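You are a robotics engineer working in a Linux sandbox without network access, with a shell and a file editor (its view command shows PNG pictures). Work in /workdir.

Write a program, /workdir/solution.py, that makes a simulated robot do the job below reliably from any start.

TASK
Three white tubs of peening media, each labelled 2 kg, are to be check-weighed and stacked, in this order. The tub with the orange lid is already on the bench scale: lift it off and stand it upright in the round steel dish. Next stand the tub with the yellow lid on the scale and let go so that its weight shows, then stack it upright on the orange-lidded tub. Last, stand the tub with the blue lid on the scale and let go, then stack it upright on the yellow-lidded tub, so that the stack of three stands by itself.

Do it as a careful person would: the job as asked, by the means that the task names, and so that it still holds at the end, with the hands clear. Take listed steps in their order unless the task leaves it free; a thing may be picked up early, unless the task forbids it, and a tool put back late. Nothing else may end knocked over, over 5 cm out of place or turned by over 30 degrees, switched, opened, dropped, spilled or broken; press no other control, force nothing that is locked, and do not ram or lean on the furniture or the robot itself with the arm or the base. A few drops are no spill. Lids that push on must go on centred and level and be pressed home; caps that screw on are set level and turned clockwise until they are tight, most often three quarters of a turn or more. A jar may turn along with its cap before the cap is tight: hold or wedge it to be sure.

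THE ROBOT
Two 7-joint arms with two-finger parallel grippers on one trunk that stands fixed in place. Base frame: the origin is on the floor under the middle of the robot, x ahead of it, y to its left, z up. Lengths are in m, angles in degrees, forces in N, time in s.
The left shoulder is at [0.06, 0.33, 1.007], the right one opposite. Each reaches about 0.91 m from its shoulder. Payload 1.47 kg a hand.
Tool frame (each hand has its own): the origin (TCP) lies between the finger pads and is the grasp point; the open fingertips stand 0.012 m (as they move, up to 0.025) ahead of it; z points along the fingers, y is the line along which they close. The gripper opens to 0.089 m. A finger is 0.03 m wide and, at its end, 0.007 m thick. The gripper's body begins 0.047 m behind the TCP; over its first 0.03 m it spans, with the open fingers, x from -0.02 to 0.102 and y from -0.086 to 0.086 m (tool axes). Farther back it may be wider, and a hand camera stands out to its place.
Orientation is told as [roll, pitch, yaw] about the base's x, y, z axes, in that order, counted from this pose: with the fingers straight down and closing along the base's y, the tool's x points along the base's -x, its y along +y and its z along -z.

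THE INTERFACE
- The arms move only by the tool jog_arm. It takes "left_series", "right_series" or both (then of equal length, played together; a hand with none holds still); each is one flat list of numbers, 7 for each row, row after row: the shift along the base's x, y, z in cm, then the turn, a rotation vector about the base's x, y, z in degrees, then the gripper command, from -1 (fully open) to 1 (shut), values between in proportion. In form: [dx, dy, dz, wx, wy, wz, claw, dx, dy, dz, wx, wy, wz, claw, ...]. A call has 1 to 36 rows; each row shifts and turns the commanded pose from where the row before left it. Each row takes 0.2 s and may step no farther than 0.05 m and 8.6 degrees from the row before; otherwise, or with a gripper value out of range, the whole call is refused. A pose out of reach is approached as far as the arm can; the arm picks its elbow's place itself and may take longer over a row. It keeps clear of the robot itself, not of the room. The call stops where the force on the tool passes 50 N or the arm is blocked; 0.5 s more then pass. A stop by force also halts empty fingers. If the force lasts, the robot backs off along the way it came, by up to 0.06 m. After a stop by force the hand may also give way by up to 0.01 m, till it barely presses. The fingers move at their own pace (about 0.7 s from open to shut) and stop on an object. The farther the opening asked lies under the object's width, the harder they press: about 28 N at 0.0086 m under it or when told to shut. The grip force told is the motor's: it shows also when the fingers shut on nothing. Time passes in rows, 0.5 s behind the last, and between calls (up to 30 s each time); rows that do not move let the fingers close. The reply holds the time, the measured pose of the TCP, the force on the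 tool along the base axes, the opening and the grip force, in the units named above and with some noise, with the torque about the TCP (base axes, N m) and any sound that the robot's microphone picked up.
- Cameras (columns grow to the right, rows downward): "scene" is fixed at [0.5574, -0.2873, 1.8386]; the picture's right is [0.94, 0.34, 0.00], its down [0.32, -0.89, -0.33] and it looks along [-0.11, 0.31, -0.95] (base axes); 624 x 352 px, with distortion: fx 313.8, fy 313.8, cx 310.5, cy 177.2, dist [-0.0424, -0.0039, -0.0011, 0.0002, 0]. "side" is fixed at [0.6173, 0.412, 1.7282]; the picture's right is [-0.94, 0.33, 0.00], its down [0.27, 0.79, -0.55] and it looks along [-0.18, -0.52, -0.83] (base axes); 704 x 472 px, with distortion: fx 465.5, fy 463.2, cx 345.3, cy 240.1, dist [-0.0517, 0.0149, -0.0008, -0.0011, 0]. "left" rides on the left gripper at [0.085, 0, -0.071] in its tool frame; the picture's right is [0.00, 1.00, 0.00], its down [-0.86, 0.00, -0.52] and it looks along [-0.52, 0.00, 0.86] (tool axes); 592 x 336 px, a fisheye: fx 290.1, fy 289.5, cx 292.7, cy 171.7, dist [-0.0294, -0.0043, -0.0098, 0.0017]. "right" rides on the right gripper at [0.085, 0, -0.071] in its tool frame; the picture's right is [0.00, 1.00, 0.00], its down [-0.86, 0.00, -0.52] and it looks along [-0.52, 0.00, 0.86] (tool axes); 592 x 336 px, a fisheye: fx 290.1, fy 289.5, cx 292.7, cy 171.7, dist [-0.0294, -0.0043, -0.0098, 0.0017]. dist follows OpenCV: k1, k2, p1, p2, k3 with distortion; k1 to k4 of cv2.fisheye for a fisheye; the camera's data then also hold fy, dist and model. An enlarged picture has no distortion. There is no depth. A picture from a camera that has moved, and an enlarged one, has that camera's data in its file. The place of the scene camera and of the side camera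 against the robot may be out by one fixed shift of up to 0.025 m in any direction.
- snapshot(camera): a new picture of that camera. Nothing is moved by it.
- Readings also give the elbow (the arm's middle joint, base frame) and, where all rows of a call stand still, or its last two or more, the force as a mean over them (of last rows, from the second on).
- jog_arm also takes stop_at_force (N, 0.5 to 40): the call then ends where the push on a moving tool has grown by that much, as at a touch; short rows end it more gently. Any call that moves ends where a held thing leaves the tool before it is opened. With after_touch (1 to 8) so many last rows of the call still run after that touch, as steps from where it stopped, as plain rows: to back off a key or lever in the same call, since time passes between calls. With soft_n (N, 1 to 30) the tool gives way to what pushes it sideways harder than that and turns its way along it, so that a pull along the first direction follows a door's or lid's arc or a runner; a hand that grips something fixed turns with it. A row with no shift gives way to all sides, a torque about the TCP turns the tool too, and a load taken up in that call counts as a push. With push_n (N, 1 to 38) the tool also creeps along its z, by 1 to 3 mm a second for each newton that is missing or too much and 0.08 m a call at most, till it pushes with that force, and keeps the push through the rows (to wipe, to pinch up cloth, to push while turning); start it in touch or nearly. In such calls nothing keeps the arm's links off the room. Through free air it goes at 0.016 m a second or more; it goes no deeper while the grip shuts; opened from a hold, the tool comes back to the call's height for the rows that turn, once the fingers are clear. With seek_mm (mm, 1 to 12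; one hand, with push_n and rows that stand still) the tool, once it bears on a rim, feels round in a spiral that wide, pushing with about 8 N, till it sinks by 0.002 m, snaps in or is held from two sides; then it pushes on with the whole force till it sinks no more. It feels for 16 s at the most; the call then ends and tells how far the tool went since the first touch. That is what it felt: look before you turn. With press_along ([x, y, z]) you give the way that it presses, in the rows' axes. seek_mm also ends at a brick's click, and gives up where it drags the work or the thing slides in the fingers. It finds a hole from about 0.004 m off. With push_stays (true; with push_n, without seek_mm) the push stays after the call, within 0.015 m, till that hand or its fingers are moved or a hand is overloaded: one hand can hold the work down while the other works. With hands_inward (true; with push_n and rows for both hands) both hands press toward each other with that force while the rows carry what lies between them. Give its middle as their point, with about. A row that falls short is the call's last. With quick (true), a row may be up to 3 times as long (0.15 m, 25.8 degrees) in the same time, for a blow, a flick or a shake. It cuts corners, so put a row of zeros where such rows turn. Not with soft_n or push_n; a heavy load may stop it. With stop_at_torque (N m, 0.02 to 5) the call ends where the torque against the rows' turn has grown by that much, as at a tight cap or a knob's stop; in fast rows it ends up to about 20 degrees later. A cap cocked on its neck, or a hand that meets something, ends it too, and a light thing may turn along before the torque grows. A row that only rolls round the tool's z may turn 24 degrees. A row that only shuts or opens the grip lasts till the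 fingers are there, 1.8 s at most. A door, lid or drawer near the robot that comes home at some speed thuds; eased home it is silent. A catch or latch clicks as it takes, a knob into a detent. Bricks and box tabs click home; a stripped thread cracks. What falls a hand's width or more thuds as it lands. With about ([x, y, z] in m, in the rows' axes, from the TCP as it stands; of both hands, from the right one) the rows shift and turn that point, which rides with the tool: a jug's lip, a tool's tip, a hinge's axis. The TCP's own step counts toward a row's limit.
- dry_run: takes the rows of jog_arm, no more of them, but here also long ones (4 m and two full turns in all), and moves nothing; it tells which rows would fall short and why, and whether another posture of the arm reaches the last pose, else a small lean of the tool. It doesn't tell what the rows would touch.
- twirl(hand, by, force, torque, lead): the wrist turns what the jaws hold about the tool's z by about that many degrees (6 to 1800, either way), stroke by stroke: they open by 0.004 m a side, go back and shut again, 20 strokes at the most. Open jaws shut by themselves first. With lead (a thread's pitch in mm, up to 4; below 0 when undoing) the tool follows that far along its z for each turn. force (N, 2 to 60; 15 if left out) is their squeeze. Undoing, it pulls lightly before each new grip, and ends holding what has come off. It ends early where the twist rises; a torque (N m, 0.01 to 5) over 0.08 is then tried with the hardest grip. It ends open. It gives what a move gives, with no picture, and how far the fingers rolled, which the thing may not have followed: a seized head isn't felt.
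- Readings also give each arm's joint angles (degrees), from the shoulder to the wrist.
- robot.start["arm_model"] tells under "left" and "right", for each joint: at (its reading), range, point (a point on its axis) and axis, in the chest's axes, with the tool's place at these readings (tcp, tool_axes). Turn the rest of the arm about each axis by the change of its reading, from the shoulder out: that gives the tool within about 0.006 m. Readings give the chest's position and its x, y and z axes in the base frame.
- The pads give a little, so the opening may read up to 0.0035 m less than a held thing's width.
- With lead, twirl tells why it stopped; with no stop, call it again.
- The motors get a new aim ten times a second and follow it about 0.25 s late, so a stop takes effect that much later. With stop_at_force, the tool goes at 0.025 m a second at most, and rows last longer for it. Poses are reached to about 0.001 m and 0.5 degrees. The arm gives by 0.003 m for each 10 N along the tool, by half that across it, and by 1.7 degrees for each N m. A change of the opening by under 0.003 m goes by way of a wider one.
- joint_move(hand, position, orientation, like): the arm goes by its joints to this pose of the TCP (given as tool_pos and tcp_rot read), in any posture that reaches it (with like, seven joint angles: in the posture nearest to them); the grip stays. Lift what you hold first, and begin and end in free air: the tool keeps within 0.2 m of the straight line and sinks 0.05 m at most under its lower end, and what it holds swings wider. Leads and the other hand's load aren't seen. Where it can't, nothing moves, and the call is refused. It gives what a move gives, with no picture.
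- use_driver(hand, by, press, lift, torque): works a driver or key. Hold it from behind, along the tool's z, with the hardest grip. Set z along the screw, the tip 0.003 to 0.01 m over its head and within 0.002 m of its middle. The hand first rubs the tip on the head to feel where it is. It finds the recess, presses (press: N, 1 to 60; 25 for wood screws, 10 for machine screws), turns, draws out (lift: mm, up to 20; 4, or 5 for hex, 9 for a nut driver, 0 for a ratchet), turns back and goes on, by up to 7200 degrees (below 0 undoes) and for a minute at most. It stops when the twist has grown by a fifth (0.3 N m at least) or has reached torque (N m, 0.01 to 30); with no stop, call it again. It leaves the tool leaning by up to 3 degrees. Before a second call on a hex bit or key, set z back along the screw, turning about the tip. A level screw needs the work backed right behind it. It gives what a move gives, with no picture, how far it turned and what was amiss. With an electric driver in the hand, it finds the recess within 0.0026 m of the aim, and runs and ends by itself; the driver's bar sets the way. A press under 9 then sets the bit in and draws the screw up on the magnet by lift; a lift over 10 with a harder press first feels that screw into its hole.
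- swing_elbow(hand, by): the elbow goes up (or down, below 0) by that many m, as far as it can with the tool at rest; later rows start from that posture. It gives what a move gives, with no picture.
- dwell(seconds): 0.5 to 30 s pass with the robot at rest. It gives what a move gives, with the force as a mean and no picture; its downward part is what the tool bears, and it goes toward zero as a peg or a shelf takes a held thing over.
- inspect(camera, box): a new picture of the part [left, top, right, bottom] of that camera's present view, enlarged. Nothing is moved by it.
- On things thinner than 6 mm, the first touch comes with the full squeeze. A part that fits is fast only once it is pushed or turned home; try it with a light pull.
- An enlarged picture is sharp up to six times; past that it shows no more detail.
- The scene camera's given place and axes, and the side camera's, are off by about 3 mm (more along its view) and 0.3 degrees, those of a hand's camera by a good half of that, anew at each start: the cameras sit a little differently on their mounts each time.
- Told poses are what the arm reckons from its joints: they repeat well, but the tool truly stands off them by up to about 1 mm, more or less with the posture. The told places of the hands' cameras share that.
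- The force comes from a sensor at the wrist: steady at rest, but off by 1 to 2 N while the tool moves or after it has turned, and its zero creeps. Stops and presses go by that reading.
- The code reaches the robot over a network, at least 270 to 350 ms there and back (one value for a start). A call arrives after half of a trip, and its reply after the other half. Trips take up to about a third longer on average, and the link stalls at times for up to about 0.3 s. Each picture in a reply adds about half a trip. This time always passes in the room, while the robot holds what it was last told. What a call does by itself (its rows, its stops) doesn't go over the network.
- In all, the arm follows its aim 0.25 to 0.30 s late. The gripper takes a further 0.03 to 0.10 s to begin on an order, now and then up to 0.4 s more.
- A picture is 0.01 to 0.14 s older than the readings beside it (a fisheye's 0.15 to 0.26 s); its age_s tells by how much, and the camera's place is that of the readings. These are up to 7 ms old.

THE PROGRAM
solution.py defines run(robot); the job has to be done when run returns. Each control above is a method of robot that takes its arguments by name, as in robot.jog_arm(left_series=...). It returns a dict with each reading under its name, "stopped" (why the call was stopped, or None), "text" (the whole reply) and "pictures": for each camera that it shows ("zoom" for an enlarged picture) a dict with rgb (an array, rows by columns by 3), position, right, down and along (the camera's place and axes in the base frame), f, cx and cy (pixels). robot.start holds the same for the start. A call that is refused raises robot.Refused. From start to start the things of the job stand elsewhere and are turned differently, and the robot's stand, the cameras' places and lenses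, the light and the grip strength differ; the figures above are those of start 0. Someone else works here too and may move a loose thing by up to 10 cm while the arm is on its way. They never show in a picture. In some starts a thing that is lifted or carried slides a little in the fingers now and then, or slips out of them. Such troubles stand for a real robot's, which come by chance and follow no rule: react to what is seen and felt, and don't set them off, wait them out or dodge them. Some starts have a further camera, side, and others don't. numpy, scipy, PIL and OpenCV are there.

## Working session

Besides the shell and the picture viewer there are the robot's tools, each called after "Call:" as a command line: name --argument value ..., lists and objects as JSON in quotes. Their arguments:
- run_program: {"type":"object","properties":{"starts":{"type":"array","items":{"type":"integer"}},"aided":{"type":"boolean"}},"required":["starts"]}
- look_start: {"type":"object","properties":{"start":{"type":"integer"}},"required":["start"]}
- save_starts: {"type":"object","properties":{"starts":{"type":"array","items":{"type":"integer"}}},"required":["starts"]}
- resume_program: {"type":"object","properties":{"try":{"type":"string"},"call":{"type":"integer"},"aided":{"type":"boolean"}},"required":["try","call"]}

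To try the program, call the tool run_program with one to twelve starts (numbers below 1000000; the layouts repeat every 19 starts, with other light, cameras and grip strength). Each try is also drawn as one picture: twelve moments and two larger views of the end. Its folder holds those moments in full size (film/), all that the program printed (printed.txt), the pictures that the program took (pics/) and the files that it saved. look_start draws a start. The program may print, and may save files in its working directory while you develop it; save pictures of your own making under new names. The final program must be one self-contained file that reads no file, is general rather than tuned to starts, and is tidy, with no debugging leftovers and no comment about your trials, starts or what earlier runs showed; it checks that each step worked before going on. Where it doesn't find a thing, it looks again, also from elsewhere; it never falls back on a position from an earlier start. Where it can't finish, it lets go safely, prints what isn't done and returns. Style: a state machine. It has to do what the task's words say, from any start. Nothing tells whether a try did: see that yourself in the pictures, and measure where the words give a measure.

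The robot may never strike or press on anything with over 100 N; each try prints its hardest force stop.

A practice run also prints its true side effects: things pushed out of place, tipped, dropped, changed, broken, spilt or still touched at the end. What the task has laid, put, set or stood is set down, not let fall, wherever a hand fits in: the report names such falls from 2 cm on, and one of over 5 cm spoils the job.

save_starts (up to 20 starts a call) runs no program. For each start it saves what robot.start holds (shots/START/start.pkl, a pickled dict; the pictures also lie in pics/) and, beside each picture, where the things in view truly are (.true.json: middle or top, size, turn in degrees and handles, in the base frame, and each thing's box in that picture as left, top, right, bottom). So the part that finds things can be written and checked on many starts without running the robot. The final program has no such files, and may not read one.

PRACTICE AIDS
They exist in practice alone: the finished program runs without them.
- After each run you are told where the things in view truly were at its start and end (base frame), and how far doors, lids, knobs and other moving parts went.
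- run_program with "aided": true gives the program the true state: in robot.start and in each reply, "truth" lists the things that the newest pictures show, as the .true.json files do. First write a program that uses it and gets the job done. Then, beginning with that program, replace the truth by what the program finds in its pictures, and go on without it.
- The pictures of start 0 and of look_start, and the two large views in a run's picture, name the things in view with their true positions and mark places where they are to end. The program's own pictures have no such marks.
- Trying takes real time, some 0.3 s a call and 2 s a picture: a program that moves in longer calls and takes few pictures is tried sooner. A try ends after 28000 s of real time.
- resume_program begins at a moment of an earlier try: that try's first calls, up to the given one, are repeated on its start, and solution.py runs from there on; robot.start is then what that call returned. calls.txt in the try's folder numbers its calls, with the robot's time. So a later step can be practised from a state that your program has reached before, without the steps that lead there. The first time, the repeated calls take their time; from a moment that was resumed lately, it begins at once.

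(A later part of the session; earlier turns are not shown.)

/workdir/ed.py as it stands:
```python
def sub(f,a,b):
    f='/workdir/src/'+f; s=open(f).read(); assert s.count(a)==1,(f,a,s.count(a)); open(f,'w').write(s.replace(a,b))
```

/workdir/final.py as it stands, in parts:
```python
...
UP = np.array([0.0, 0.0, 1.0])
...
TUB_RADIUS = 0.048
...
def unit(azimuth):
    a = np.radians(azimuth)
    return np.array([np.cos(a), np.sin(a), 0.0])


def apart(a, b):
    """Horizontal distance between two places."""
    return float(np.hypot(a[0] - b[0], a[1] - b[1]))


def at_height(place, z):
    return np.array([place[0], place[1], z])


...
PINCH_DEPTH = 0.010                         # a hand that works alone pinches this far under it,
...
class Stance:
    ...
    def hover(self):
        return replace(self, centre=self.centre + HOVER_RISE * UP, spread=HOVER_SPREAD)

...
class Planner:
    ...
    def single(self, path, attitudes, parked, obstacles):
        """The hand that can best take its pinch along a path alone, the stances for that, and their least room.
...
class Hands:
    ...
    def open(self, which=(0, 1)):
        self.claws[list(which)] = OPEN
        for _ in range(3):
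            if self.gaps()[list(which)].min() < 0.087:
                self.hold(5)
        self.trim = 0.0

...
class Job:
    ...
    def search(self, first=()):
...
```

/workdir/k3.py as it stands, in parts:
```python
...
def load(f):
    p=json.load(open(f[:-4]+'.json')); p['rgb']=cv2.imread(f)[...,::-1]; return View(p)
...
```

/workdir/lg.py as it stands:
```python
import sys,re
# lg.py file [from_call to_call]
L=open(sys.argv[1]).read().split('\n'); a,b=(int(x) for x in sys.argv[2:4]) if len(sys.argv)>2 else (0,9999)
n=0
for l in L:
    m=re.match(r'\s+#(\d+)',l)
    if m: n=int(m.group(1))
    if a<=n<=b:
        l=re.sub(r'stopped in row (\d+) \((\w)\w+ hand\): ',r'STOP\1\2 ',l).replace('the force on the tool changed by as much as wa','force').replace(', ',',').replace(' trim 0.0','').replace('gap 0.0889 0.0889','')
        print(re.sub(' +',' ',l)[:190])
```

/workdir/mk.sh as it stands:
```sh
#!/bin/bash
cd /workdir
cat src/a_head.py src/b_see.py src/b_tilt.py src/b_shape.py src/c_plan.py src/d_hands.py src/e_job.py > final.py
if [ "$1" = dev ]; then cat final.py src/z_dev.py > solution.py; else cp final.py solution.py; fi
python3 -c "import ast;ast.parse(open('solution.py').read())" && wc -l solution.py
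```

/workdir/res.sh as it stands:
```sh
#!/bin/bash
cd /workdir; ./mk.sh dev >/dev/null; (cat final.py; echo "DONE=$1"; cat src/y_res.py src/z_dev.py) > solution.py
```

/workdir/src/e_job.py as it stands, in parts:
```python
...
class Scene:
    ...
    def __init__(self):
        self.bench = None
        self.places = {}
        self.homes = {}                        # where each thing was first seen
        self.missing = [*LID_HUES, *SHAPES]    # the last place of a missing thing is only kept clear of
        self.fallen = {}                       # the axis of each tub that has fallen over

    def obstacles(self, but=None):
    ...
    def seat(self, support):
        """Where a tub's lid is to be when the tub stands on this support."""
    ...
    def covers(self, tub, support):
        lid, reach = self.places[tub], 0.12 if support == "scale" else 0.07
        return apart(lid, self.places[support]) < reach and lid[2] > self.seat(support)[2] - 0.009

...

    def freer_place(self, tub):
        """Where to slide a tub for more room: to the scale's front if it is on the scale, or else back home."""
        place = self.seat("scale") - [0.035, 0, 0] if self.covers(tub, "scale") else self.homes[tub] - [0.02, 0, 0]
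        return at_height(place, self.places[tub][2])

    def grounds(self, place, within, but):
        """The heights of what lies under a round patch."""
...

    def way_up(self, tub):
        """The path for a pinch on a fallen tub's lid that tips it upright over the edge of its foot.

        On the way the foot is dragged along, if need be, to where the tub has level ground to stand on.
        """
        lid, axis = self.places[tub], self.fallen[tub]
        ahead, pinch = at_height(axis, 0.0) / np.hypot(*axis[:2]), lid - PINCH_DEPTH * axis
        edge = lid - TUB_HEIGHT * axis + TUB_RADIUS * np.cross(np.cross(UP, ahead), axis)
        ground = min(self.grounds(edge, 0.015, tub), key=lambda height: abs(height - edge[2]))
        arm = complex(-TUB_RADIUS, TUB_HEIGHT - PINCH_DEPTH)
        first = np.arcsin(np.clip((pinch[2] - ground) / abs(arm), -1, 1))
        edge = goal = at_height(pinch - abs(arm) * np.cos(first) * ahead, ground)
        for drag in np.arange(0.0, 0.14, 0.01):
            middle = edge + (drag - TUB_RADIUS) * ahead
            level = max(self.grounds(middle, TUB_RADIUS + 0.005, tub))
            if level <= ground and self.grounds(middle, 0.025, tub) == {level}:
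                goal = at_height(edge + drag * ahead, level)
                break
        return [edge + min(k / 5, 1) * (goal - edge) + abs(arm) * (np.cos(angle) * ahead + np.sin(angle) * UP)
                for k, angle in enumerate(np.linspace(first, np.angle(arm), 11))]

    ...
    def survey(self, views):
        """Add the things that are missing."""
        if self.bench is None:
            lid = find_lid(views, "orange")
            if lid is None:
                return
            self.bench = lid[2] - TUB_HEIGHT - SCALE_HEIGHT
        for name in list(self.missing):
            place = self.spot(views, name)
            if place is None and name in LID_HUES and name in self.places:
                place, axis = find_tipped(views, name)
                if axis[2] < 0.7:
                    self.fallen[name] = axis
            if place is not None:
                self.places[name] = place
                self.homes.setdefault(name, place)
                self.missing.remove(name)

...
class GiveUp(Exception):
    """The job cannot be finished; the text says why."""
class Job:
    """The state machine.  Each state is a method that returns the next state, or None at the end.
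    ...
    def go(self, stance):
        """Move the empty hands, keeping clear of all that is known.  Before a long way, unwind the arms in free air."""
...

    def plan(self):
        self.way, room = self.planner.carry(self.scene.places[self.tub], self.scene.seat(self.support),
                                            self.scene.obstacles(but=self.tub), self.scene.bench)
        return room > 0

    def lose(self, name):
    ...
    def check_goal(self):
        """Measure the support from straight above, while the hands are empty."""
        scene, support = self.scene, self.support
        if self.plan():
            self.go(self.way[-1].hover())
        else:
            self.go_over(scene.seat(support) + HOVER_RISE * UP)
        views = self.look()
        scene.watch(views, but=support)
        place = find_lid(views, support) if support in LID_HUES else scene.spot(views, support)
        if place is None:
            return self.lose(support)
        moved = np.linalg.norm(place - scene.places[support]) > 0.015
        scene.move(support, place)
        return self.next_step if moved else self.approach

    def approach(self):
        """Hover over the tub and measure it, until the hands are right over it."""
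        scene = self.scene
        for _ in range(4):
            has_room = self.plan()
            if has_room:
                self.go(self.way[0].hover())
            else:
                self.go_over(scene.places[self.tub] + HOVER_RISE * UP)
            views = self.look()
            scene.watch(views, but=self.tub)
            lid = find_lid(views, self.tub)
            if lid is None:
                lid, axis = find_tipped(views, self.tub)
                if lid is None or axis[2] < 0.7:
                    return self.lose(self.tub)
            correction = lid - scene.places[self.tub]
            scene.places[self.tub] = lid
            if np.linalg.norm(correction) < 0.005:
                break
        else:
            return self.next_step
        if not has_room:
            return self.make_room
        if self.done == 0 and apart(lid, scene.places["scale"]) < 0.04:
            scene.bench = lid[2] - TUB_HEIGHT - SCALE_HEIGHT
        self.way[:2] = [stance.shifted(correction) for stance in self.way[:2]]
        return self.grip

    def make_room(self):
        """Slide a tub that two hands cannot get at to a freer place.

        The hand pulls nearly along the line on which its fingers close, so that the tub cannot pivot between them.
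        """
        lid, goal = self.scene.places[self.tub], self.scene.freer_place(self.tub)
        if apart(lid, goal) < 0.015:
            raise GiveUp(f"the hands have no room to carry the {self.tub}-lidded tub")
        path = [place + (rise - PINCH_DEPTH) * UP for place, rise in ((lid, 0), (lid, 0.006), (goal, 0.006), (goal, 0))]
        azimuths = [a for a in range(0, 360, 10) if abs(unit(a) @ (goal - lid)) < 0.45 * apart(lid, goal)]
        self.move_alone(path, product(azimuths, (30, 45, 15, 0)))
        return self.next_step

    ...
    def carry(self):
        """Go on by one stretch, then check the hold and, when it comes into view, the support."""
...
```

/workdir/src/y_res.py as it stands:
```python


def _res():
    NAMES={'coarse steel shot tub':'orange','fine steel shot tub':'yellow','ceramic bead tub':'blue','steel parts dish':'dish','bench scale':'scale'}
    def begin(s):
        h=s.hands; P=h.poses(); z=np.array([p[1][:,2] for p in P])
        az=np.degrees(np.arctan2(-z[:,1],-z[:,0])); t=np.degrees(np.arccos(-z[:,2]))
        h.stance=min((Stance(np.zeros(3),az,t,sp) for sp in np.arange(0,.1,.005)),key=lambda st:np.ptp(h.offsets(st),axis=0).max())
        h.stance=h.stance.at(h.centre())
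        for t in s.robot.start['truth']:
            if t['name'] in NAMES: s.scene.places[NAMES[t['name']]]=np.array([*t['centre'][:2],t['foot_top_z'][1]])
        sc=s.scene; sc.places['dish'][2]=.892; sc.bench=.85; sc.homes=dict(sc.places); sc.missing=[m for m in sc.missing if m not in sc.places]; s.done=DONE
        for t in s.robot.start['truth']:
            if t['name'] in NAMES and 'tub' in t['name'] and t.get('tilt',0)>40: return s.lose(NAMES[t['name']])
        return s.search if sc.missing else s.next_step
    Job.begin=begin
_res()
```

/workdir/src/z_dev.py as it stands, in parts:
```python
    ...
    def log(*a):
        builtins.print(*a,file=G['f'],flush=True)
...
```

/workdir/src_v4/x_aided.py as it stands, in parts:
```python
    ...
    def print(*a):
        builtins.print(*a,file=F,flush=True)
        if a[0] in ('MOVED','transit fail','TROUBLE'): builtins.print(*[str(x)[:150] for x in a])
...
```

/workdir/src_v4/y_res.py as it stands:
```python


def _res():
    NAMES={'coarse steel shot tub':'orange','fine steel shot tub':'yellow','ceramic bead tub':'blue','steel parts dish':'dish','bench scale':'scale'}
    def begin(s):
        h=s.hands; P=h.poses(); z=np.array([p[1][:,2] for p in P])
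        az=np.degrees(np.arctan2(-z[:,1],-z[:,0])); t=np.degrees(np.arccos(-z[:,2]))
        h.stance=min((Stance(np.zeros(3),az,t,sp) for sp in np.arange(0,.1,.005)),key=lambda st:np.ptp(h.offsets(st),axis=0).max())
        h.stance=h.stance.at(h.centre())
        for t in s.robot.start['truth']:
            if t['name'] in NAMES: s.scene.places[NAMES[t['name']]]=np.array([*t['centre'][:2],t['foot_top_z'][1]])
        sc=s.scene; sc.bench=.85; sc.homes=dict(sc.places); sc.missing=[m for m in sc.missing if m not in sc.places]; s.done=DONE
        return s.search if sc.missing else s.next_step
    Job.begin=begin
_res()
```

```bash
cd /workdir && python3 - <<'E'
from ed import sub
sub('e_job.py','''    def freer_place(self, tub):
        """Where to slide a tub for more room: to the scale's front if it is on the scale, or else back home."""
        place = self.seat("scale") - [0.035, 0, 0] if self.covers(tub, "scale") else self.homes[tub] - [0.02, 0, 0]
        return at_height(place, self.places[tub][2])

''','')
sub('e_job.py','''    def way_up(self, tub):''','''    def slides(self, tub):
        """The places to which a tub could slide on level ground, the nearest first.  None is nearer the machine."""
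        lid = self.places[tub]
        level, front = min(self.grounds(lid, 0.02, tub)), min(self.places["scale"][0] - 0.05, lid[0] - 0.001)
        for length, azimuth in product((0.025, 0.05, 0.075, 0.1), (180, 150, 210, 120, 240, 90, 270)):
            middle, end = (lid + share * length * unit(azimuth) for share in (0.5, 1.0))
            passed = self.grounds(middle, TUB_RADIUS - 0.002, tub) | self.grounds(end, TUB_RADIUS + 0.003, tub)
            if end[0] > front and max(passed) <= level and self.grounds(end, 0.035, tub) == {level}:
                yield end

    def way_up(self, tub):''')
sub('e_job.py','''        self.homes = {}                        # where each thing was first seen
''','')
sub('e_job.py','''                self.homes.setdefault(name, place)
''','')
sub('e_job.py','''    def plan(self):
        self.way, room = self.planner.carry(self.scene.places[self.tub], self.scene.seat(self.support),
                                            self.scene.obstacles(but=self.tub), self.scene.bench)
        return room > 0
''','''    def plan(self, source):
        """Find the way for the tub from this place to its support.  Returns the room that the hands have on it."""
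        scene = self.scene
        self.way, room = self.planner.carry(source, scene.seat(self.support), scene.obstacles(self.tub), scene.bench)
        return room
''')
sub('e_job.py','''        if self.plan():
            self.go(self.way[-1].hover())''','''        if self.plan(scene.places[self.tub]) > 0:
            self.go(self.way[-1].hover())''')
sub('e_job.py','''has_room = self.plan()''','''has_room = self.plan(scene.places[self.tub]) > 0''')
sub('e_job.py','''        lid, goal = self.scene.places[self.tub], self.scene.freer_place(self.tub)
        if apart(lid, goal) < 0.015:
            raise GiveUp(f"the hands have no room to carry the {self.tub}-lidded tub")
        path = [place + (rise - PINCH_DEPTH) * UP for place, rise in ((lid, 0), (lid, 0.006), (goal, 0.006), (goal, 0))]
''','''        lid = self.scene.places[self.tub]
        goal = next((place for place in self.scene.slides(self.tub) if self.plan(place) > 0.003), None)
        if goal is None:
            raise GiveUp(f"the hands have no room to carry the {self.tub}-lidded tub")
        path = [np.array(place) - PINCH_DEPTH * UP for place in (lid, lid + 0.006 * UP, goal + 0.006 * UP, goal)]
''')
sub('e_job.py','path = [np.array(place) - PINCH_DEPTH','path = [place - PINCH_DEPTH')
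sub('y_res.py',' sc.homes=dict(sc.places);','')
E
./mk.sh; cat > q9.py <<'E'
exec(open('p8.py').read().split("if __name__")[0])
from multiprocessing import Pool
np.set_printoptions(precision=3,suppress=True)
def one(k):
    rng=np.random.default_rng(k)
    while True:
        sx,sy=rng.choice([.53,.58,.63]),rng.choice([-.07,-.12]); step=rng.choice([1,3,1,3,0,2,4]); S=scene(sx,sy,step); tub,sup=Job.STEPS[step]
        d=rng.uniform(.04,.1)*unit(rng.uniform(0,360)); p=S.places[tub]+d
        g=S.grounds(p,.05,tub)
        if p[0]>sx-.085 and p[0]<sx+.085 and (g=={.85} if step in(1,3) else max(g)==.868 and S.grounds(p,.025,tub)=={.868}): break
    S.places[tub]=p; t=time.time()
    pl=lambda q:P.carry(q,S.seat(sup),S.obstacles(tub),.85)[1]
    r=pl(p)
    if r>0: return 'ok',
    goal=next((q for q in S.slides(tub) if pl(q)>.003),None)
    if goal is None: return 'noplace',sx,sy,step,d,round(r*1e3)
    path=[q-PINCH_DEPTH*UP for q in (p,p+.006*UP,goal+.006*UP,goal)]
    az=[a for a in range(0,360,10) if abs(unit(a)@(goal-p))<.45*apart(p,goal)]
    i,way,room=P.single(path,product(az,(30,45,15,0)),Job.PARKED,S.obstacles(tub))
    return ('slid' if room>-.01 else 'nohand'),sx,sy,step,d,round(r*1e3),goal-p,round(room*1e3),round(time.time()-t,1)
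R=Pool(4).map(one,range(300)); print(Counter(r[0] for r in R))
for r in R:
    if r[0]!='ok': print(*r)
E
nproc; time OMP_NUM_THREADS=1 python3 q9.py | head -60
```

```text
1269 solution.py
2
Counter({'ok': 275, 'slid': 25})
slid 0.58 -0.07 4 [0.022 0.046 0.   ] -19 [-0.022 -0.013  0.   ] 30 7.4
slid 0.58 -0.07 1 [0.052 0.021 0.   ] -1 [-0.025  0.     0.   ] 30 8.3
slid 0.63 -0.07 4 [0.018 0.056 0.   ] -22 [-0.043 -0.025  0.   ] 30 8.1
slid 0.58 -0.12 4 [0.009 0.054 0.   ] -11 [-0.025  0.     0.   ] 30 3.1
slid 0.63 -0.12 3 [0.071 0.003 0.   ] -3 [-0.025  0.     0.   ] 30 2.8
slid 0.63 -0.12 3 [ 0.017 -0.093  0.   ] -13 [-0.025  0.     0.   ] 30 2.1
slid 0.63 -0.12 4 [-0.029  0.064  0.   ] -1 [-0.012 -0.022  0.   ] 23 3.0
slid 0.58 -0.07 4 [0.038 0.032 0.   ] -3 [-0.025  0.     0.   ] 30 2.6
slid 0.63 -0.07 1 [0.041 0.02  0.   ] -9 [-0.025  0.     0.   ] 30 6.1
slid 0.63 -0.07 4 [0.042 0.062 0.   ] -26 [-0.065 -0.038  0.   ] 21 14.9
slid 0.63 -0.07 4 [0.071 0.06  0.   ] -27 [-0.038 -0.065  0.   ] 4 17.5
slid 0.63 -0.12 1 [0.043 0.012 0.   ] -3 [-0.025  0.     0.   ] 30 6.2
slid 0.63 -0.12 4 [0.071 0.039 0.   ] -25 [-0.065 -0.038  0.   ] 10 18.1
slid 0.63 -0.12 4 [ 0.075 -0.017  0.   ] -15 [-0.025  0.     0.   ] 30 3.9
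slid 0.58 -0.12 4 [0.03  0.033 0.   ] -7 [-0.025  0.     0.   ] 30 3.2
slid 0.53 -0.12 4 [0.005 0.045 0.   ] -3 [-0.025  0.     0.   ] 30 3.2
slid 0.63 -0.07 1 [0.049 0.019 0.   ] -10 [-0.025  0.     0.   ] 28 7.7
slid 0.63 -0.12 3 [ 0.06 -0.08  0.  ] -33 [-0.043  0.025  0.   ] 30 11.2
slid 0.63 -0.12 3 [ 0.048 -0.039  0.   ] -2 [-0.025  0.     0.   ] 26 2.3
slid 0.58 -0.12 4 [-0.009  0.073  0.   ] -15 [-0.022 -0.013  0.   ] 30 2.8
slid 0.63 -0.07 4 [0.036 0.026 0.   ] -3 [-0.012 -0.022  0.   ] 30 7.4
slid 0.63 -0.07 1 [0.035 0.031 0.   ] -5 [-0.025  0.     0.   ] 30 2.8
slid 0.63 -0.12 3 [ 0.068 -0.027  0.   ] -10 [-0.025  0.     0.   ] 30 2.2
slid 0.58 -0.07 4 [0.064 0.057 0.   ] -19 [-0.025 -0.043  0.   ] 23 9.1
slid 0.58 -0.07 1 [0.051 0.009 0.   ] -2 [-0.025  0.     0.   ] 30 7.5
real	2m41.433s
user	4m45.914s
sys	0m33.476s
```

```bash
cd /workdir && ./res.sh 1 && grep -n "243.0\|239.3" runs/049_start57/calls.txt; grep -n "MOVED\|^approach yellow\|^make_room" runs/042_start47/log.txt | head; python3 lg.py runs/042_start47/log.txt 30 50 | cut -c1-140;  python3 lg.py runs/042_start57/log.txt 150 175 | cut -c1-160
```

```text
99:99 239.3 s jog_arm
100:100 243.0 s jog_arm
47:approach yellow scale done 1
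48:   !! MOVED yellow [650, 250, 970] [693, 286, 970] tilt 0
52:make_room yellow scale done 1
73:approach yellow scale done 1
95:   !! MOVED yellow [627, -83, 994] [629, -83, 988] tilt 0
107:approach yellow orange done 2
204:   !! MOVED yellow [646, 105, 1104] [651, 117, 1104] tilt 0
 #32 t=63.2 tcp[647,109,1005] F[[-0.9,3.4,-12.9],[1.0,-3.3,-7.2]] gap 0.0792 0.0792 trim -1.4 true [648,110,1017] tilt 1 
 #33 t=66.5 tcp[646,109,973] F[[-1.4,3.6,-12.8],[1.1,-3.3,-7.9]] gap 0.0792 0.0792 trim -1.4 true [648,109,985] tilt 0 
 #34 t=68.5 tcp[646,109,973] F[[-2.3,4.2,-9.2],[0.9,-3.0,-5.9]] gap 0.0792 0.0792 trim -1.4 true [648,109,984] tilt 0 
 #35 t=70.6 tcp[646,110,973] F[[-1.9,4.6,-6.4],[-0.3,-3.5,-3.7]] gap 0.0792 0.0792 trim -1.4 true [648,110,984] tilt 0 
 #36 t=72.7 tcp[646,110,973] F[[-2.1,4.6,-5.2],[-1.0,-3.8,-1.6]] gap 0.0792 0.0792 trim -1.4 true [648,110,984] tilt 0 
 #37 t=74.7 tcp[646,110,973] F[[-3.0,4.7,-2.6],[0.6,-2.9,0.3]] gap 0.0792 0.0792 trim -1.4 true [648,110,984] tilt 0 
release orange dish done 0
 #38 t=77.7 tcp[645,110,972] F[[-0.2,0.1,-1.4],[-0.0,0.1,-1.2]] gap 0.0888 0.0888 trim -1.4 
 #39 t=81.2 tcp[644,109,1016] F[[0.0,0.0,-0.1],[-0.1,0.1,-0.1]] gap 0.0888 0.0888 
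 sees orange [649,109,986] err [2,-1,2]
verify orange dish done 0
 sees orange [648,110,982] err [1,0,-2]
next_step orange dish done 1
check_goal yellow scale done 1
 #42 t=89.2 tcp[626,-88,1028] F[[-0.7,-0.8,0.8],[-0.2,0.2,-0.2]] gap 0.0888 0.0888 
 sees scale [631,-69,866] err [1,1,-2]
approach yellow scale done 1
 !! MOVED yellow [650,250,970] [693,286,970] tilt 0
 #45 t=99.4 tcp[643,252,1016] F[[-0.3,0.2,0.1],[-0.0,0.3,-0.2]] gap 0.0888 0.0888 
 #48 t=106.7 tcp[686,288,1009] F[[-0.6,-0.2,0.4],[-0.0,0.2,-0.1]] gap 0.0888 0.0888 
 sees yellow [695,286,968] err [2,0,-2]
make_room yellow scale done 1
 #152 t=327.7 tcp[628,-190,1027] F[[-0.1,0.4,-0.2],[-0.6,-0.2,0.1]] gap 0.0888 0.0888 
 sees blue [633,-187,988] err [1,-2,0]
grip blue yellow done 4 [115. -80.] [55. 55.] 11
 #155 t=330.7 tcp[627,-189,1029] F[[-0.1,0.3,-0.1],[-0.5,0.0,0.1]] gap 0.0888 0.0888 
 #156 t=335.8 tcp[631,-188,975] F[[0.3,0.4,-0.1],[-0.1,-0.4,-0.1]] gap 0.0888 0.0888 
 #159 t=338.8 tcp[630,-188,975] F[[-0.6,0.6,2.8],[3.0,0.5,3.0]] gap 0.0792 0.078 true [633,-185,988] tilt 0 
lift blue yellow done 4
 #160 t=341.4 tcp[630,-189,983] F[[-1.5,1.9,-7.7],[1.4,-2.1,-12.8]] gap 0.0792 0.078 true [633,-186,995] tilt 0 
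 #161 t=343.1 tcp[630,-188,982] F[[-1.5,1.6,-6.8],[1.6,-1.8,-13.6]] gap 0.0792 0.078 trim 0.5 true [633,-186,995] tilt 1 
 #162 t=344.7 tcp[630,-188,982] F[[-1.4,1.4,-8.0],[1.7,-2.0,-12.1]] gap 0.0792 0.078 trim 1.2 true [633,-186,995] tilt 1 
carry blue yellow done 4
 #163 t=346.7 tcp[628,-189,1026] F[[0.9,1.0,0.5],[0.6,-0.0,0.6]] gap 0.0148 0.0 trim 1.2 true [637,-242,996] tilt 18 STOP6r the held thing left the tool; the co
release blue yellow done 4
 #164 t=348.6 tcp[627,-189,1025] F[[-0.1,-0.3,-0.0],[0.3,-0.1,0.0]] gap 0.0888 0.0888 
 #165 t=352.0 tcp[625,-190,1082] F[[-0.1,-0.4,-0.3],[-0.1,-0.1,0.0]] gap 0.0888 0.0888 
 sees blue [631,-189,1041] err [-6,53,45]
verify blue yellow done 4
 sees blue [639,-261,972] err [2,-19,-24]
next_step blue yellow done 4
check_goal blue yellow done 4
 #168 t=359.2 tcp[644,53,1266] F[[-0.2,-0.4,-0.2],[0.1,-0.2,0.1]] gap 0.0888 0.0888 
 sees orange [651,54,985] err [1,-2,1]
 sees yellow [651,53,1105] err [1,-2,1]
 sees dish [650,57,890] err [0,-3,-2]
approach blue yellow done 4
 #171 t=369.0 tcp[632,-262,1013] F[[0.0,-0.3,-0.2],[0.0,-0.2,0.0]] gap 0.0888 0.0888 
 sees blue [638,-259,975] err [1,-17,-21]
grip blue yellow done 4 [110. -85.] [55. 55.] 12
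 #174 t=372.0 tcp[631,-261,1016] F[[-0.0,-0.3,-0.1],[0.2,-0.3,-0.0]] gap 0.0888 0.0888 
 #175 t=377.1 tcp[635,-259,962] F[[1.4,1.4,2.3],[0.0,0.2,0.3]] gap 0.0888 0.0888 
```

Call:
resume_program --try "049_start57" --call 100 --aided true

```text
start 57: the program ran to its end; ended at 908 s after 243 calls; force stops 0; side effects: none; picture: runs/050_start57/film.png
truly, at the start (base frame, m): coarse steel shot tub middle [0.63, -0.12, 0.928], turned -90.0 degrees; steel parts dish middle [0.65, 0.06, 0.871], turned -90.0 degrees; fine steel shot tub middle [0.65, 0.2, 0.91], turned -90.0 degrees; bench scale middle [0.63, -0.12, 0.859], turned -90.0 degrees; ceramic bead tub middle [0.64, -0.28, 0.91], turned -90.0 degrees
truly, at the end (base frame, m): coarse steel shot tub middle [0.654, 0.089, 0.924], turned -127.0 degrees; steel parts dish middle [0.658, 0.08, 0.871], turned -99.0 degrees; fine steel shot tub middle [0.653, 0.088, 1.044], turned -65.0 degrees; bench scale middle [0.63, -0.12, 0.859], turned -90.0 degrees; ceramic bead tub middle [0.653, 0.087, 1.164], turned -100.0 degrees
truly, parts that move: bench scale tare button slides from 0 (shut) to 2 (open) mm: -0 at the start, -0 to 2.1 on the way, -0 at the end; start button slides from 0 (shut) to 4 (open) mm: -0 at the start, -0 to -0 on the way, -0 at the end; stop button slides from 0 (shut) to 4 (open) mm: -0 at the start, -0 to -0 on the way, -0 at the end
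Done: the tubs are weighed and stand stacked in the dish.
tries [7, 1, 1, 1, 1, 1] {} {'search': 7, 'stand_up': 6} t 906.6
```

```bash
cd /workdir && python3 lg.py runs/050_start57/log.txt 0 125 | cut -c1-175
```

```text
begin None None done 0
 sees orange [638,-70,970] err [0,0,0]
 sees dish [657,88,892] err [0,0,-33]
 sees yellow [650,200,970] err [0,0,0]
 sees scale [630,-120,868] err [0,0,0]
 sees blue [640,-280,970] err [0,0,0]
search None None done 1
 #1 t=244.2 tcp[618,-70,1136] F[[0.0,0.2,0.2],[0.6,0.5,0.0]] gap 0.0888 0.0883 
 sees orange [681,-32,917] err [43,38,-53]
next_step None None done 1
stand_up orange None done 0
 #4 t=251.6 tcp[681,-31,1053] F[[0.2,0.2,0.1],[0.8,0.4,-0.1]] gap 0.0888 0.0883 
 #7 t=261.2 tcp[352,0,1256] F[[-0.0,0.1,0.3],[0.8,0.1,-0.0]] gap 0.0888 0.0883 
 #8 t=268.7 tcp[512,116,1130] F[[-0.0,0.2,0.1],[2.0,-0.1,-0.5]] gap 0.0888 0.0883 
 #9 t=273.2 tcp[512,116,1092] F[[0.2,0.1,0.1],[0.3,2.0,-1.5]] gap 0.0888 0.0883 STOP18r the force on the tool changed by as much as 
 #10 t=276.2 tcp[512,115,1148] F[[-0.0,-0.0,0.1],[-0.1,0.0,-0.5]] gap 0.0888 0.0883 
 #11 t=282.1 tcp[423,48,1275] F[[0.2,0.0,0.1],[-0.9,0.2,-0.1]] gap 0.0888 0.0883 
 #12 t=287.2 tcp[352,0,1256] F[[0.3,0.0,-0.0],[-1.4,0.3,0.1]] gap 0.0888 0.0883 
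 sees orange [681,-32,917] err [43,38,-53]
search orange None done 0
 #13 t=293.3 tcp[660,-31,1136] F[[0.3,-0.0,-0.0],[-1.3,0.4,0.3]] gap 0.0888 0.0883 
 sees orange [681,-32,918] err [43,38,-52]
next_step orange None done 0
stand_up orange None done 0
 #16 t=301.2 tcp[681,-32,1054] F[[0.2,-0.0,0.1],[-1.3,0.5,0.3]] gap 0.0888 0.0883 
 #19 t=311.0 tcp[353,-1,1256] F[[-0.1,-0.1,0.1],[-1.4,0.3,0.0]] gap 0.0888 0.0883 
 #20 t=319.1 tcp[513,115,1131] F[[0.3,-0.2,0.2],[-0.1,-0.1,-0.3]] gap 0.0888 0.0883 
 #21 t=323.6 tcp[513,115,1094] F[[-0.1,0.1,-0.3],[-0.4,2.1,-0.9]] gap 0.0888 0.0888 STOP18r the force on the tool changed by as much as 
 #22 t=326.6 tcp[513,114,1150] F[[-0.1,0.1,-0.2],[-0.2,-0.1,-0.1]] gap 0.0888 0.0883 
 #23 t=332.5 tcp[424,48,1275] F[[-0.3,0.2,-0.2],[-1.0,-0.1,0.0]] gap 0.0888 0.0883 
 #24 t=337.6 tcp[352,1,1256] F[[-0.2,0.1,-0.2],[-1.4,0.2,0.6]] gap 0.0888 0.0883 
 sees orange [681,-32,917] err [43,38,-53]
search orange None done 0
 #25 t=343.5 tcp[661,-32,1135] F[[-0.1,0.0,-0.1],[-1.3,0.3,0.7]] gap 0.0888 0.0883 
 sees orange [681,-32,917] err [43,38,-53]
next_step orange None done 0
stand_up orange None done 0
 #28 t=351.1 tcp[681,-31,1053] F[[-0.1,0.0,-0.2],[-1.6,0.4,0.7]] gap 0.0888 0.0883 
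 #31 t=362.6 tcp[352,1,1255] F[[-0.3,0.2,-0.2],[-1.6,0.3,0.5]] gap 0.0888 0.0883 
 #32 t=370.5 tcp[513,115,1129] F[[-0.3,0.0,0.0],[-0.3,0.1,0.0]] gap 0.0888 0.0883 
 #33 t=375.1 tcp[512,116,1090] F[[-0.1,0.3,-0.2],[-0.2,1.5,-1.8]] gap 0.0888 0.0883 STOP19r the force on the tool changed by as much as 
 #34 t=378.2 tcp[513,116,1146] F[[0.1,0.1,-0.1],[0.2,-0.2,-0.1]] gap 0.0888 0.0883 
 #35 t=384.0 tcp[423,48,1274] F[[0.1,0.2,-0.2],[-0.7,0.0,-0.2]] gap 0.0888 0.0883 
 #36 t=389.1 tcp[353,0,1256] F[[0.1,-0.0,-0.2],[-1.0,0.0,0.4]] gap 0.0888 0.0883 
 sees orange [681,-32,917] err [44,38,-53]
search orange None done 0
 #37 t=395.0 tcp[661,-32,1136] F[[0.0,0.0,-0.3],[-1.1,0.3,0.4]] gap 0.0888 0.0883 
 sees orange [680,-32,917] err [43,38,-53]
next_step orange None done 0
stand_up orange None done 0
 #40 t=401.4 tcp[681,-32,1053] F[[0.3,0.0,-0.2],[-1.0,0.0,0.5]] gap 0.0888 0.0883 
 #43 t=413.1 tcp[353,0,1256] F[[0.1,0.0,-0.1],[-1.0,-0.1,0.3]] gap 0.0888 0.0883 
 #44 t=420.5 tcp[513,115,1131] F[[0.1,0.0,-0.1],[0.4,-0.7,-0.0]] gap 0.0888 0.0883 
 #45 t=425.1 tcp[512,116,1092] F[[-0.1,0.0,0.2],[-0.8,1.7,-1.1]] gap 0.0888 0.0888 STOP19r the force on the tool changed by as much as 
 #46 t=428.1 tcp[513,115,1148] F[[0.2,0.1,-0.2],[0.0,0.2,-0.0]] gap 0.0888 0.0883 
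 #47 t=434.0 tcp[424,48,1275] F[[-0.0,0.1,-0.1],[-0.8,0.3,0.4]] gap 0.0888 0.0883 
 #48 t=439.1 tcp[352,0,1256] F[[0.2,0.0,-0.2],[-1.5,0.4,0.6]] gap 0.0888 0.0883 
 sees orange [680,-32,917] err [43,39,-53]
search orange None done 0
 #49 t=445.3 tcp[660,-32,1136] F[[0.2,0.1,-0.2],[-1.6,0.6,0.8]] gap 0.0888 0.0883 
 sees orange [681,-33,918] err [44,38,-52]
next_step orange None done 0
stand_up orange None done 0
 #52 t=454.0 tcp[681,-33,1053] F[[0.1,0.0,-0.2],[-1.4,0.5,0.7]] gap 0.0888 0.0883 
 #55 t=466.0 tcp[352,0,1256] F[[0.3,0.1,-0.0],[-1.7,0.4,0.7]] gap 0.0888 0.0883 
 #56 t=473.7 tcp[512,115,1129] F[[0.1,0.0,-0.4],[0.1,0.2,0.1]] gap 0.0888 0.0883 
 #57 t=478.4 tcp[512,116,1090] F[[0.0,0.2,0.4],[-0.4,1.2,-0.7]] gap 0.0888 0.0883 STOP19r the force on the tool changed by as much as 
 #58 t=481.4 tcp[512,115,1146] F[[-0.1,0.1,0.2],[-0.1,0.2,-0.2]] gap 0.0888 0.0883 
 #59 t=487.3 tcp[423,48,1274] F[[-0.1,0.1,0.1],[-1.0,0.3,0.1]] gap 0.0888 0.0883 
 #60 t=492.3 tcp[352,0,1256] F[[0.1,0.2,0.2],[-1.6,0.6,0.4]] gap 0.0888 0.0883 
 sees orange [680,-32,917] err [43,39,-53]
search orange None done 0
 #61 t=498.5 tcp[660,-32,1136] F[[-0.1,0.1,0.2],[-1.5,0.5,0.4]] gap 0.0888 0.0883 
 sees orange [680,-32,917] err [43,39,-53]
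next_step orange None done 0
stand_up orange None done 0
 #64 t=506.9 tcp[680,-32,1053] F[[-0.1,0.2,-0.1],[-1.3,0.5,0.3]] gap 0.0888 0.0883 
 #67 t=518.2 tcp[352,0,1257] F[[0.1,-0.1,0.2],[-1.6,0.6,0.3]] gap 0.0888 0.0883 
 #68 t=525.9 tcp[512,116,1130] F[[0.0,0.3,0.2],[-0.0,0.2,0.1]] gap 0.0888 0.0883 
 #69 t=531.1 tcp[512,116,1088] F[[-0.1,0.0,0.1],[0.2,2.1,2.0]] gap 0.0888 0.0888 
 #70 t=533.4 tcp[512,116,1089] F[[-0.0,-0.1,0.1],[-1.0,0.4,1.2]] gap 0.0888 0.0799 true [637,-74,970] tilt 90 
 #71 t=539.0 tcp[492,94,1121] F[[0.2,-0.0,-0.1],[0.7,-2.0,-8.5]] gap 0.0888 0.0799 true [605,-110,1021] tilt 43 
 #72 t=544.6 tcp[463,64,1122] F[[0.0,-0.1,-0.5],[3.8,2.8,4.5]] gap 0.0888 0.0799 true [568,-148,988] tilt 0 ['heard: click']
 #73 t=547.5 tcp[462,64,1122] F[[0.1,-0.0,-0.4],[0.2,-1.8,-2.4]] gap 0.0888 0.0888 
 #74 t=550.5 tcp[460,60,1171] F[[0.1,-0.2,-0.3],[-0.3,-2.1,-2.0]] gap 0.0888 0.0888 
 #75 t=557.2 tcp[353,0,1256] F[[0.1,-0.1,-0.3],[-1.8,-1.6,-1.2]] gap 0.0888 0.0888 
 sees orange [571,-146,988] err [3,2,0]
search orange None done 0
 #76 t=563.0 tcp[551,-146,1136] F[[0.1,-0.3,-0.3],[-1.5,-1.5,-1.4]] gap 0.0888 0.0888 
 sees orange [569,-151,984] err [1,-3,-4]
next_step orange None done 0
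check_goal orange dish done 0
 #79 t=569.6 tcp[657,88,1025] F[[0.0,-0.2,-0.7],[-1.9,-1.8,-1.5]] gap 0.0888 0.0888 
 sees dish [656,90,892] err [-1,2,-33]
approach orange dish done 0
 #82 t=576.3 tcp[569,-151,1025] F[[-0.0,-0.1,-0.6],[-1.8,-1.7,-1.6]] gap 0.0888 0.0888 
 #85 t=580.2 tcp[569,-150,1030] F[[0.1,-0.1,-0.5],[-2.1,-1.7,-1.5]] gap 0.0888 0.0888 
 sees orange [568,-151,989] err [0,-3,1]
grip orange dish done 0 [ 85. -95.] [40. 50.] 7
 #88 t=583.3 tcp[569,-150,1030] F[[0.2,-0.2,-0.5],[-1.9,-1.8,-1.4]] gap 0.0888 0.0888 
 #89 t=588.6 tcp[569,-150,976] F[[-0.2,-0.1,0.1],[-0.2,-2.0,-1.9]] gap 0.0888 0.0888 
 #92 t=591.6 tcp[568,-151,976] F[[0.7,-1.4,0.4],[-1.4,2.0,2.5]] gap 0.0804 0.0799 true [568,-149,989] tilt 0 
lift orange dish done 0
 #93 t=594.2 tcp[569,-151,982] F[[1.2,-0.7,-10.4],[-1.3,0.8,-10.4]] gap 0.0804 0.0799 true [569,-149,995] tilt 0 
carry orange dish done 0
 #94 t=598.3 tcp[613,-29,1025] F[[2.2,4.1,-6.7],[-2.2,-4.1,-7.8]] gap 0.0804 0.0732 true [612,-28,1024] tilt 4 
carry orange dish done 0
 #97 t=602.8 tcp[656,91,1024] F[[1.7,4.2,-7.9],[-1.8,-4.3,-6.8]] gap 0.0804 0.0728 true [655,92,1023] tilt 4 
lower orange dish done 0
 #100 t=605.8 tcp[656,89,1024] F[[1.3,4.4,-7.8],[-1.7,-4.3,-6.7]] gap 0.0804 0.0728 true [655,90,1023] tilt 4 
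 #101 t=607.9 tcp[656,89,1022] F[[2.4,4.4,-8.0],[-2.3,-4.3,-6.2]] gap 0.0804 0.0728 true [654,90,1021] tilt 4 
 #102 t=609.9 tcp[656,89,1019] F[[1.7,4.0,-8.1],[-1.7,-3.8,-6.4]] gap 0.0804 0.0728 true [654,90,1018] tilt 4 
 #103 t=612.1 tcp[656,89,1017] F[[2.1,4.2,-8.1],[-2.1,-3.9,-6.4]] gap 0.0804 0.0728 true [654,90,1016] tilt 4 
 #104 t=614.2 tcp[656,89,1015] F[[2.4,4.5,-8.2],[-2.6,-4.2,-6.2]] gap 0.0804 0.0728 true [654,90,1014] tilt 4 
 #105 t=616.2 tcp[656,89,1013] F[[2.4,4.3,-8.2],[-2.5,-4.6,-6.4]] gap 0.0804 0.0728 true [654,90,1011] tilt 4 
 #106 t=618.2 tcp[656,89,1011] F[[2.6,3.7,-6.6],[-2.6,-4.5,-4.8]] gap 0.0804 0.0728 true [655,90,1010] tilt 4 
 #107 t=620.3 tcp[656,89,1011] F[[2.6,3.6,-4.2],[-3.1,-5.3,-3.7]] gap 0.0804 0.0728 true [655,90,1010] tilt 4 
 !! MOVED dish [657,87,924] [658,80,892] tilt 0
 #108 t=622.3 tcp[656,89,1006] F[[2.4,3.8,-7.9],[-2.4,-4.2,-5.5]] gap 0.0804 0.0728 true [655,90,1004] tilt 3 
 #109 t=624.3 tcp[656,89,1004] F[[2.2,3.4,-8.2],[-2.3,-3.2,-6.3]] gap 0.0804 0.0728 true [654,90,1002] tilt 3 
 #110 t=626.4 tcp[656,89,1002] F[[2.4,3.6,-8.4],[-2.6,-3.6,-6.2]] gap 0.0804 0.0728 true [654,90,1000] tilt 3 
 #111 t=628.4 tcp[656,89,999] F[[1.8,4.1,-8.3],[-1.9,-3.7,-6.2]] gap 0.0804 0.0728 true [655,90,997] tilt 3 
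 #112 t=630.5 tcp[656,89,997] F[[2.1,3.9,-8.2],[-2.2,-3.9,-6.1]] gap 0.0804 0.0728 true [655,91,995] tilt 3 
 #113 t=632.5 tcp[656,89,995] F[[2.7,3.4,-8.4],[-2.9,-3.4,-6.4]] gap 0.0804 0.0728 true [654,90,993] tilt 3 
 #114 t=634.5 tcp[656,89,992] F[[3.2,3.6,-8.4],[-3.2,-3.5,-6.1]] gap 0.0804 0.0728 true [654,90,990] tilt 3 
 #115 t=636.6 tcp[656,89,991] F[[3.0,3.9,-7.4],[-3.2,-4.4,-5.4]] gap 0.0804 0.0728 true [655,90,989] tilt 3 
 #116 t=638.6 tcp[656,89,991] F[[2.7,3.6,-4.6],[-4.2,-4.8,-2.4]] gap 0.0804 0.0728 true [655,90,989] tilt 3 
 #117 t=640.6 tcp[656,89,990] F[[2.2,3.8,-2.2],[-4.3,-5.2,-1.1]] gap 0.0804 0.0728 true [655,90,988] tilt 3 
release orange dish done 0
 !! MOVED orange [655,90,988] [654,89,984] tilt 0
 #118 t=642.7 tcp[655,87,989] F[[0.5,0.4,-1.4],[-0.9,-0.9,-0.1]] gap 0.0888 0.0883 
 #119 t=646.3 tcp[656,87,1043] F[[0.2,-0.0,-0.5],[-0.4,-0.0,-0.4]] gap 0.0888 0.0883 
 sees orange [656,89,1004] err [2,0,20]
verify orange dish done 0
 sees orange [655,86,986] err [1,-3,2]
next_step orange dish done 1
check_goal yellow scale done 1
 #122 t=653.7 tcp[628,-135,1030] F[[0.0,0.1,-0.1],[0.4,0.2,-0.2]] gap 0.0888 0.0883 
 sees scale [631,-123,868] err [1,-3,0]
approach yellow scale done 1
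 #125 t=662.5 tcp[650,200,1012] F[[0.2,0.2,-0.5],[0.5,-0.1,-0.3]] gap 0.0888 0.0883 
 sees yellow [651,198,971] err [1,-3,1]
grip yellow scale done 1 [ 80. -100.] [55. 35.] 12
```

View /workdir/runs/050_start57/film.png

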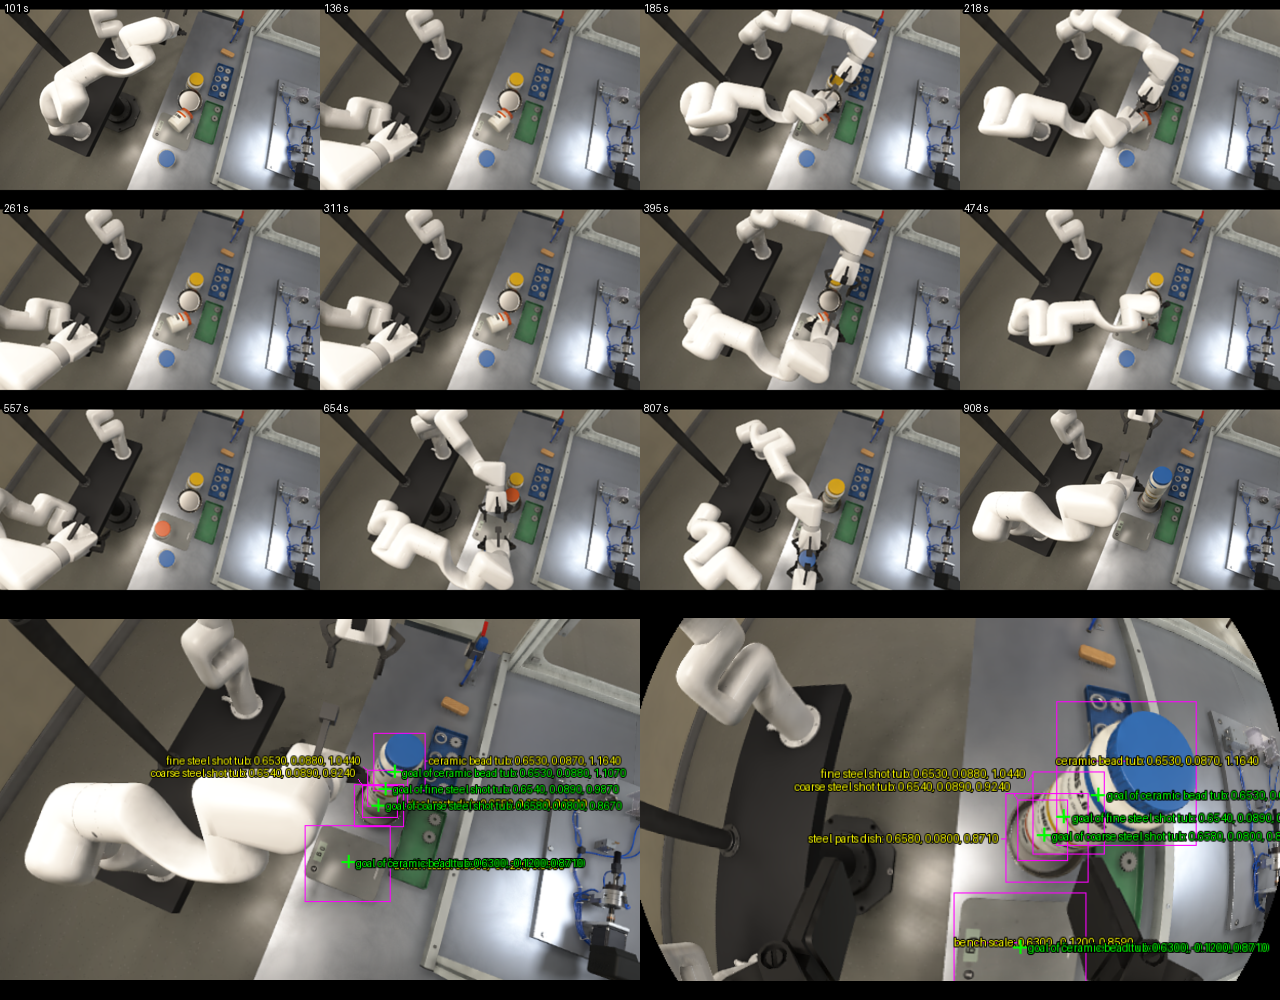

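```bash
cd /workdir && python3 - <<'E'
import re,glob,numpy as np
S=[]
for f in sorted(glob.glob('runs/0[3-5]*/log.txt')):
    st=''; out=[]
    for l in open(f):
        if l[0].isalpha(): st=l.strip()
        m=re.search(r'#(\d+) .*F(\[\[.*?\]\]) gap (\S+) (\S+)',l)
        if m and st.startswith('carry'):
            F=np.array(eval(m.group(2))); g=float(m.group(3)),float(m.group(4))
            if max(g)<.087 and max(g)>.06:
                s=-F[:,2].sum(); S.append(s)
                if s<18 or s>23: out.append(f"#{m.group(1)} {st[6:7]} {s:.1f} lat {np.hypot(*F.sum(0)[:2]):.1f} g {g[0]*1e3:.0f}/{g[1]*1e3:.0f}")
    if out: print(f[5:16],' | '.join(out)[:260])
print(len(S),np.percentile(S,[1,5,50,95,99]))
E
python3 - <<'E'
import json
J=json.load(open('/workdir/runs/050_start57/joints.json'))
for j in J:
    if j[0] in (89,92,93,94,97,100,110,114,117,118,119): print(j[0],j[8]['F'],j[8]['T'],[ {k:t[k] for k in t if k not in('box','name')} for t in j[8]['raw']] if j[0] in(93,94) else '')
E
```

```text
030_start44 #72 y -11.8 lat 7.1 g 67/78 | #153 b 17.8 lat 0.4 g 79/0
042_start44 #111 b 16.1 lat 0.4 g 80/0 | #133 b 1.7 lat 3.8 g 80/71 | #138 b 6.4 lat 3.0 g 80/0
042_start46 #65 y 16.8 lat 1.1 g 79/80 | #66 y 16.6 lat 0.6 g 79/80 | #69 y 16.7 lat 0.4 g 79/80
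042_start47 #165 b 23.6 lat 6.7 g 78/0
050_start57 #94 o 14.5 lat 0.0 g 80/73 | #97 o 14.7 lat 0.1 g 80/73
392 [14.682 19.7   20.4   20.9   21.3  ]
89 [[-0.3, -0.04, 0.26], [0.02, 0.15, 0.07]] [[0.08, -0.05, 0.05], [0.0, 0.0, 0.0]] 
92 [[0.42, -1.42, 0.67], [-1.41, 2.16, 2.55]] [[0.02, -0.02, 0.07], [-0.08, -0.02, 0.01]] 
93 [[0.88, -0.72, -10.1], [-1.27, 0.92, -10.31]] [[0.23, -0.01, 0.03], [-0.24, -0.03, 0.02]] [{'centre': [0.569, -0.149, 0.934], 'size': [0.096, 0.096, 0.12], 'yaw': -125.0, 'tilt': 0, 'foot_top_z': [0.874, 0.995]}]
94 [[1.88, 4.1, -6.45], [-2.18, -3.95, -7.75]] [[0.23, 0.06, 0.03], [-0.15, -0.15, 0.03]] [{'centre': [0.612, -0.028, 0.96], 'size': [0.096, 0.096, 0.12], 'yaw': -125.0, 'tilt': 4, 'foot_top_z': [0.897, 1.024]}]
97 [[1.36, 4.19, -7.67], [-1.82, -4.14, -6.77]] [[0.29, 0.0, 0.05], [-0.18, -0.06, 0.06]] 
100 [[1.01, 4.38, -7.53], [-1.68, -4.12, -6.59]] [[0.28, 0.01, 0.02], [-0.2, -0.12, 0.01]] 
110 [[2.13, 3.61, -8.11], [-2.53, -3.48, -6.15]] [[0.26, -0.02, 0.05], [-0.12, -0.06, 0.09]] 
114 [[2.85, 3.53, -8.14], [-3.2, -3.36, -6.06]] [[0.26, 0.03, 0.04], [-0.15, -0.07, 0.08]] 
117 [[1.9, 3.74, -1.9], [-4.32, -5.07, -1.03]] [[0.25, 0.06, 0.1], [-0.09, -0.06, 0.08]] 
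118 [[0.18, 0.39, -1.17], [-0.84, -0.79, -0.02]] [[-0.01, 0.0, 0.0], [0.0, -0.04, -0.02]] 
119 [[-0.1, -0.07, -0.28], [-0.33, 0.11, -0.29]] [[-0.04, 0.01, 0.0], [0.0, -0.02, -0.01]] 
```

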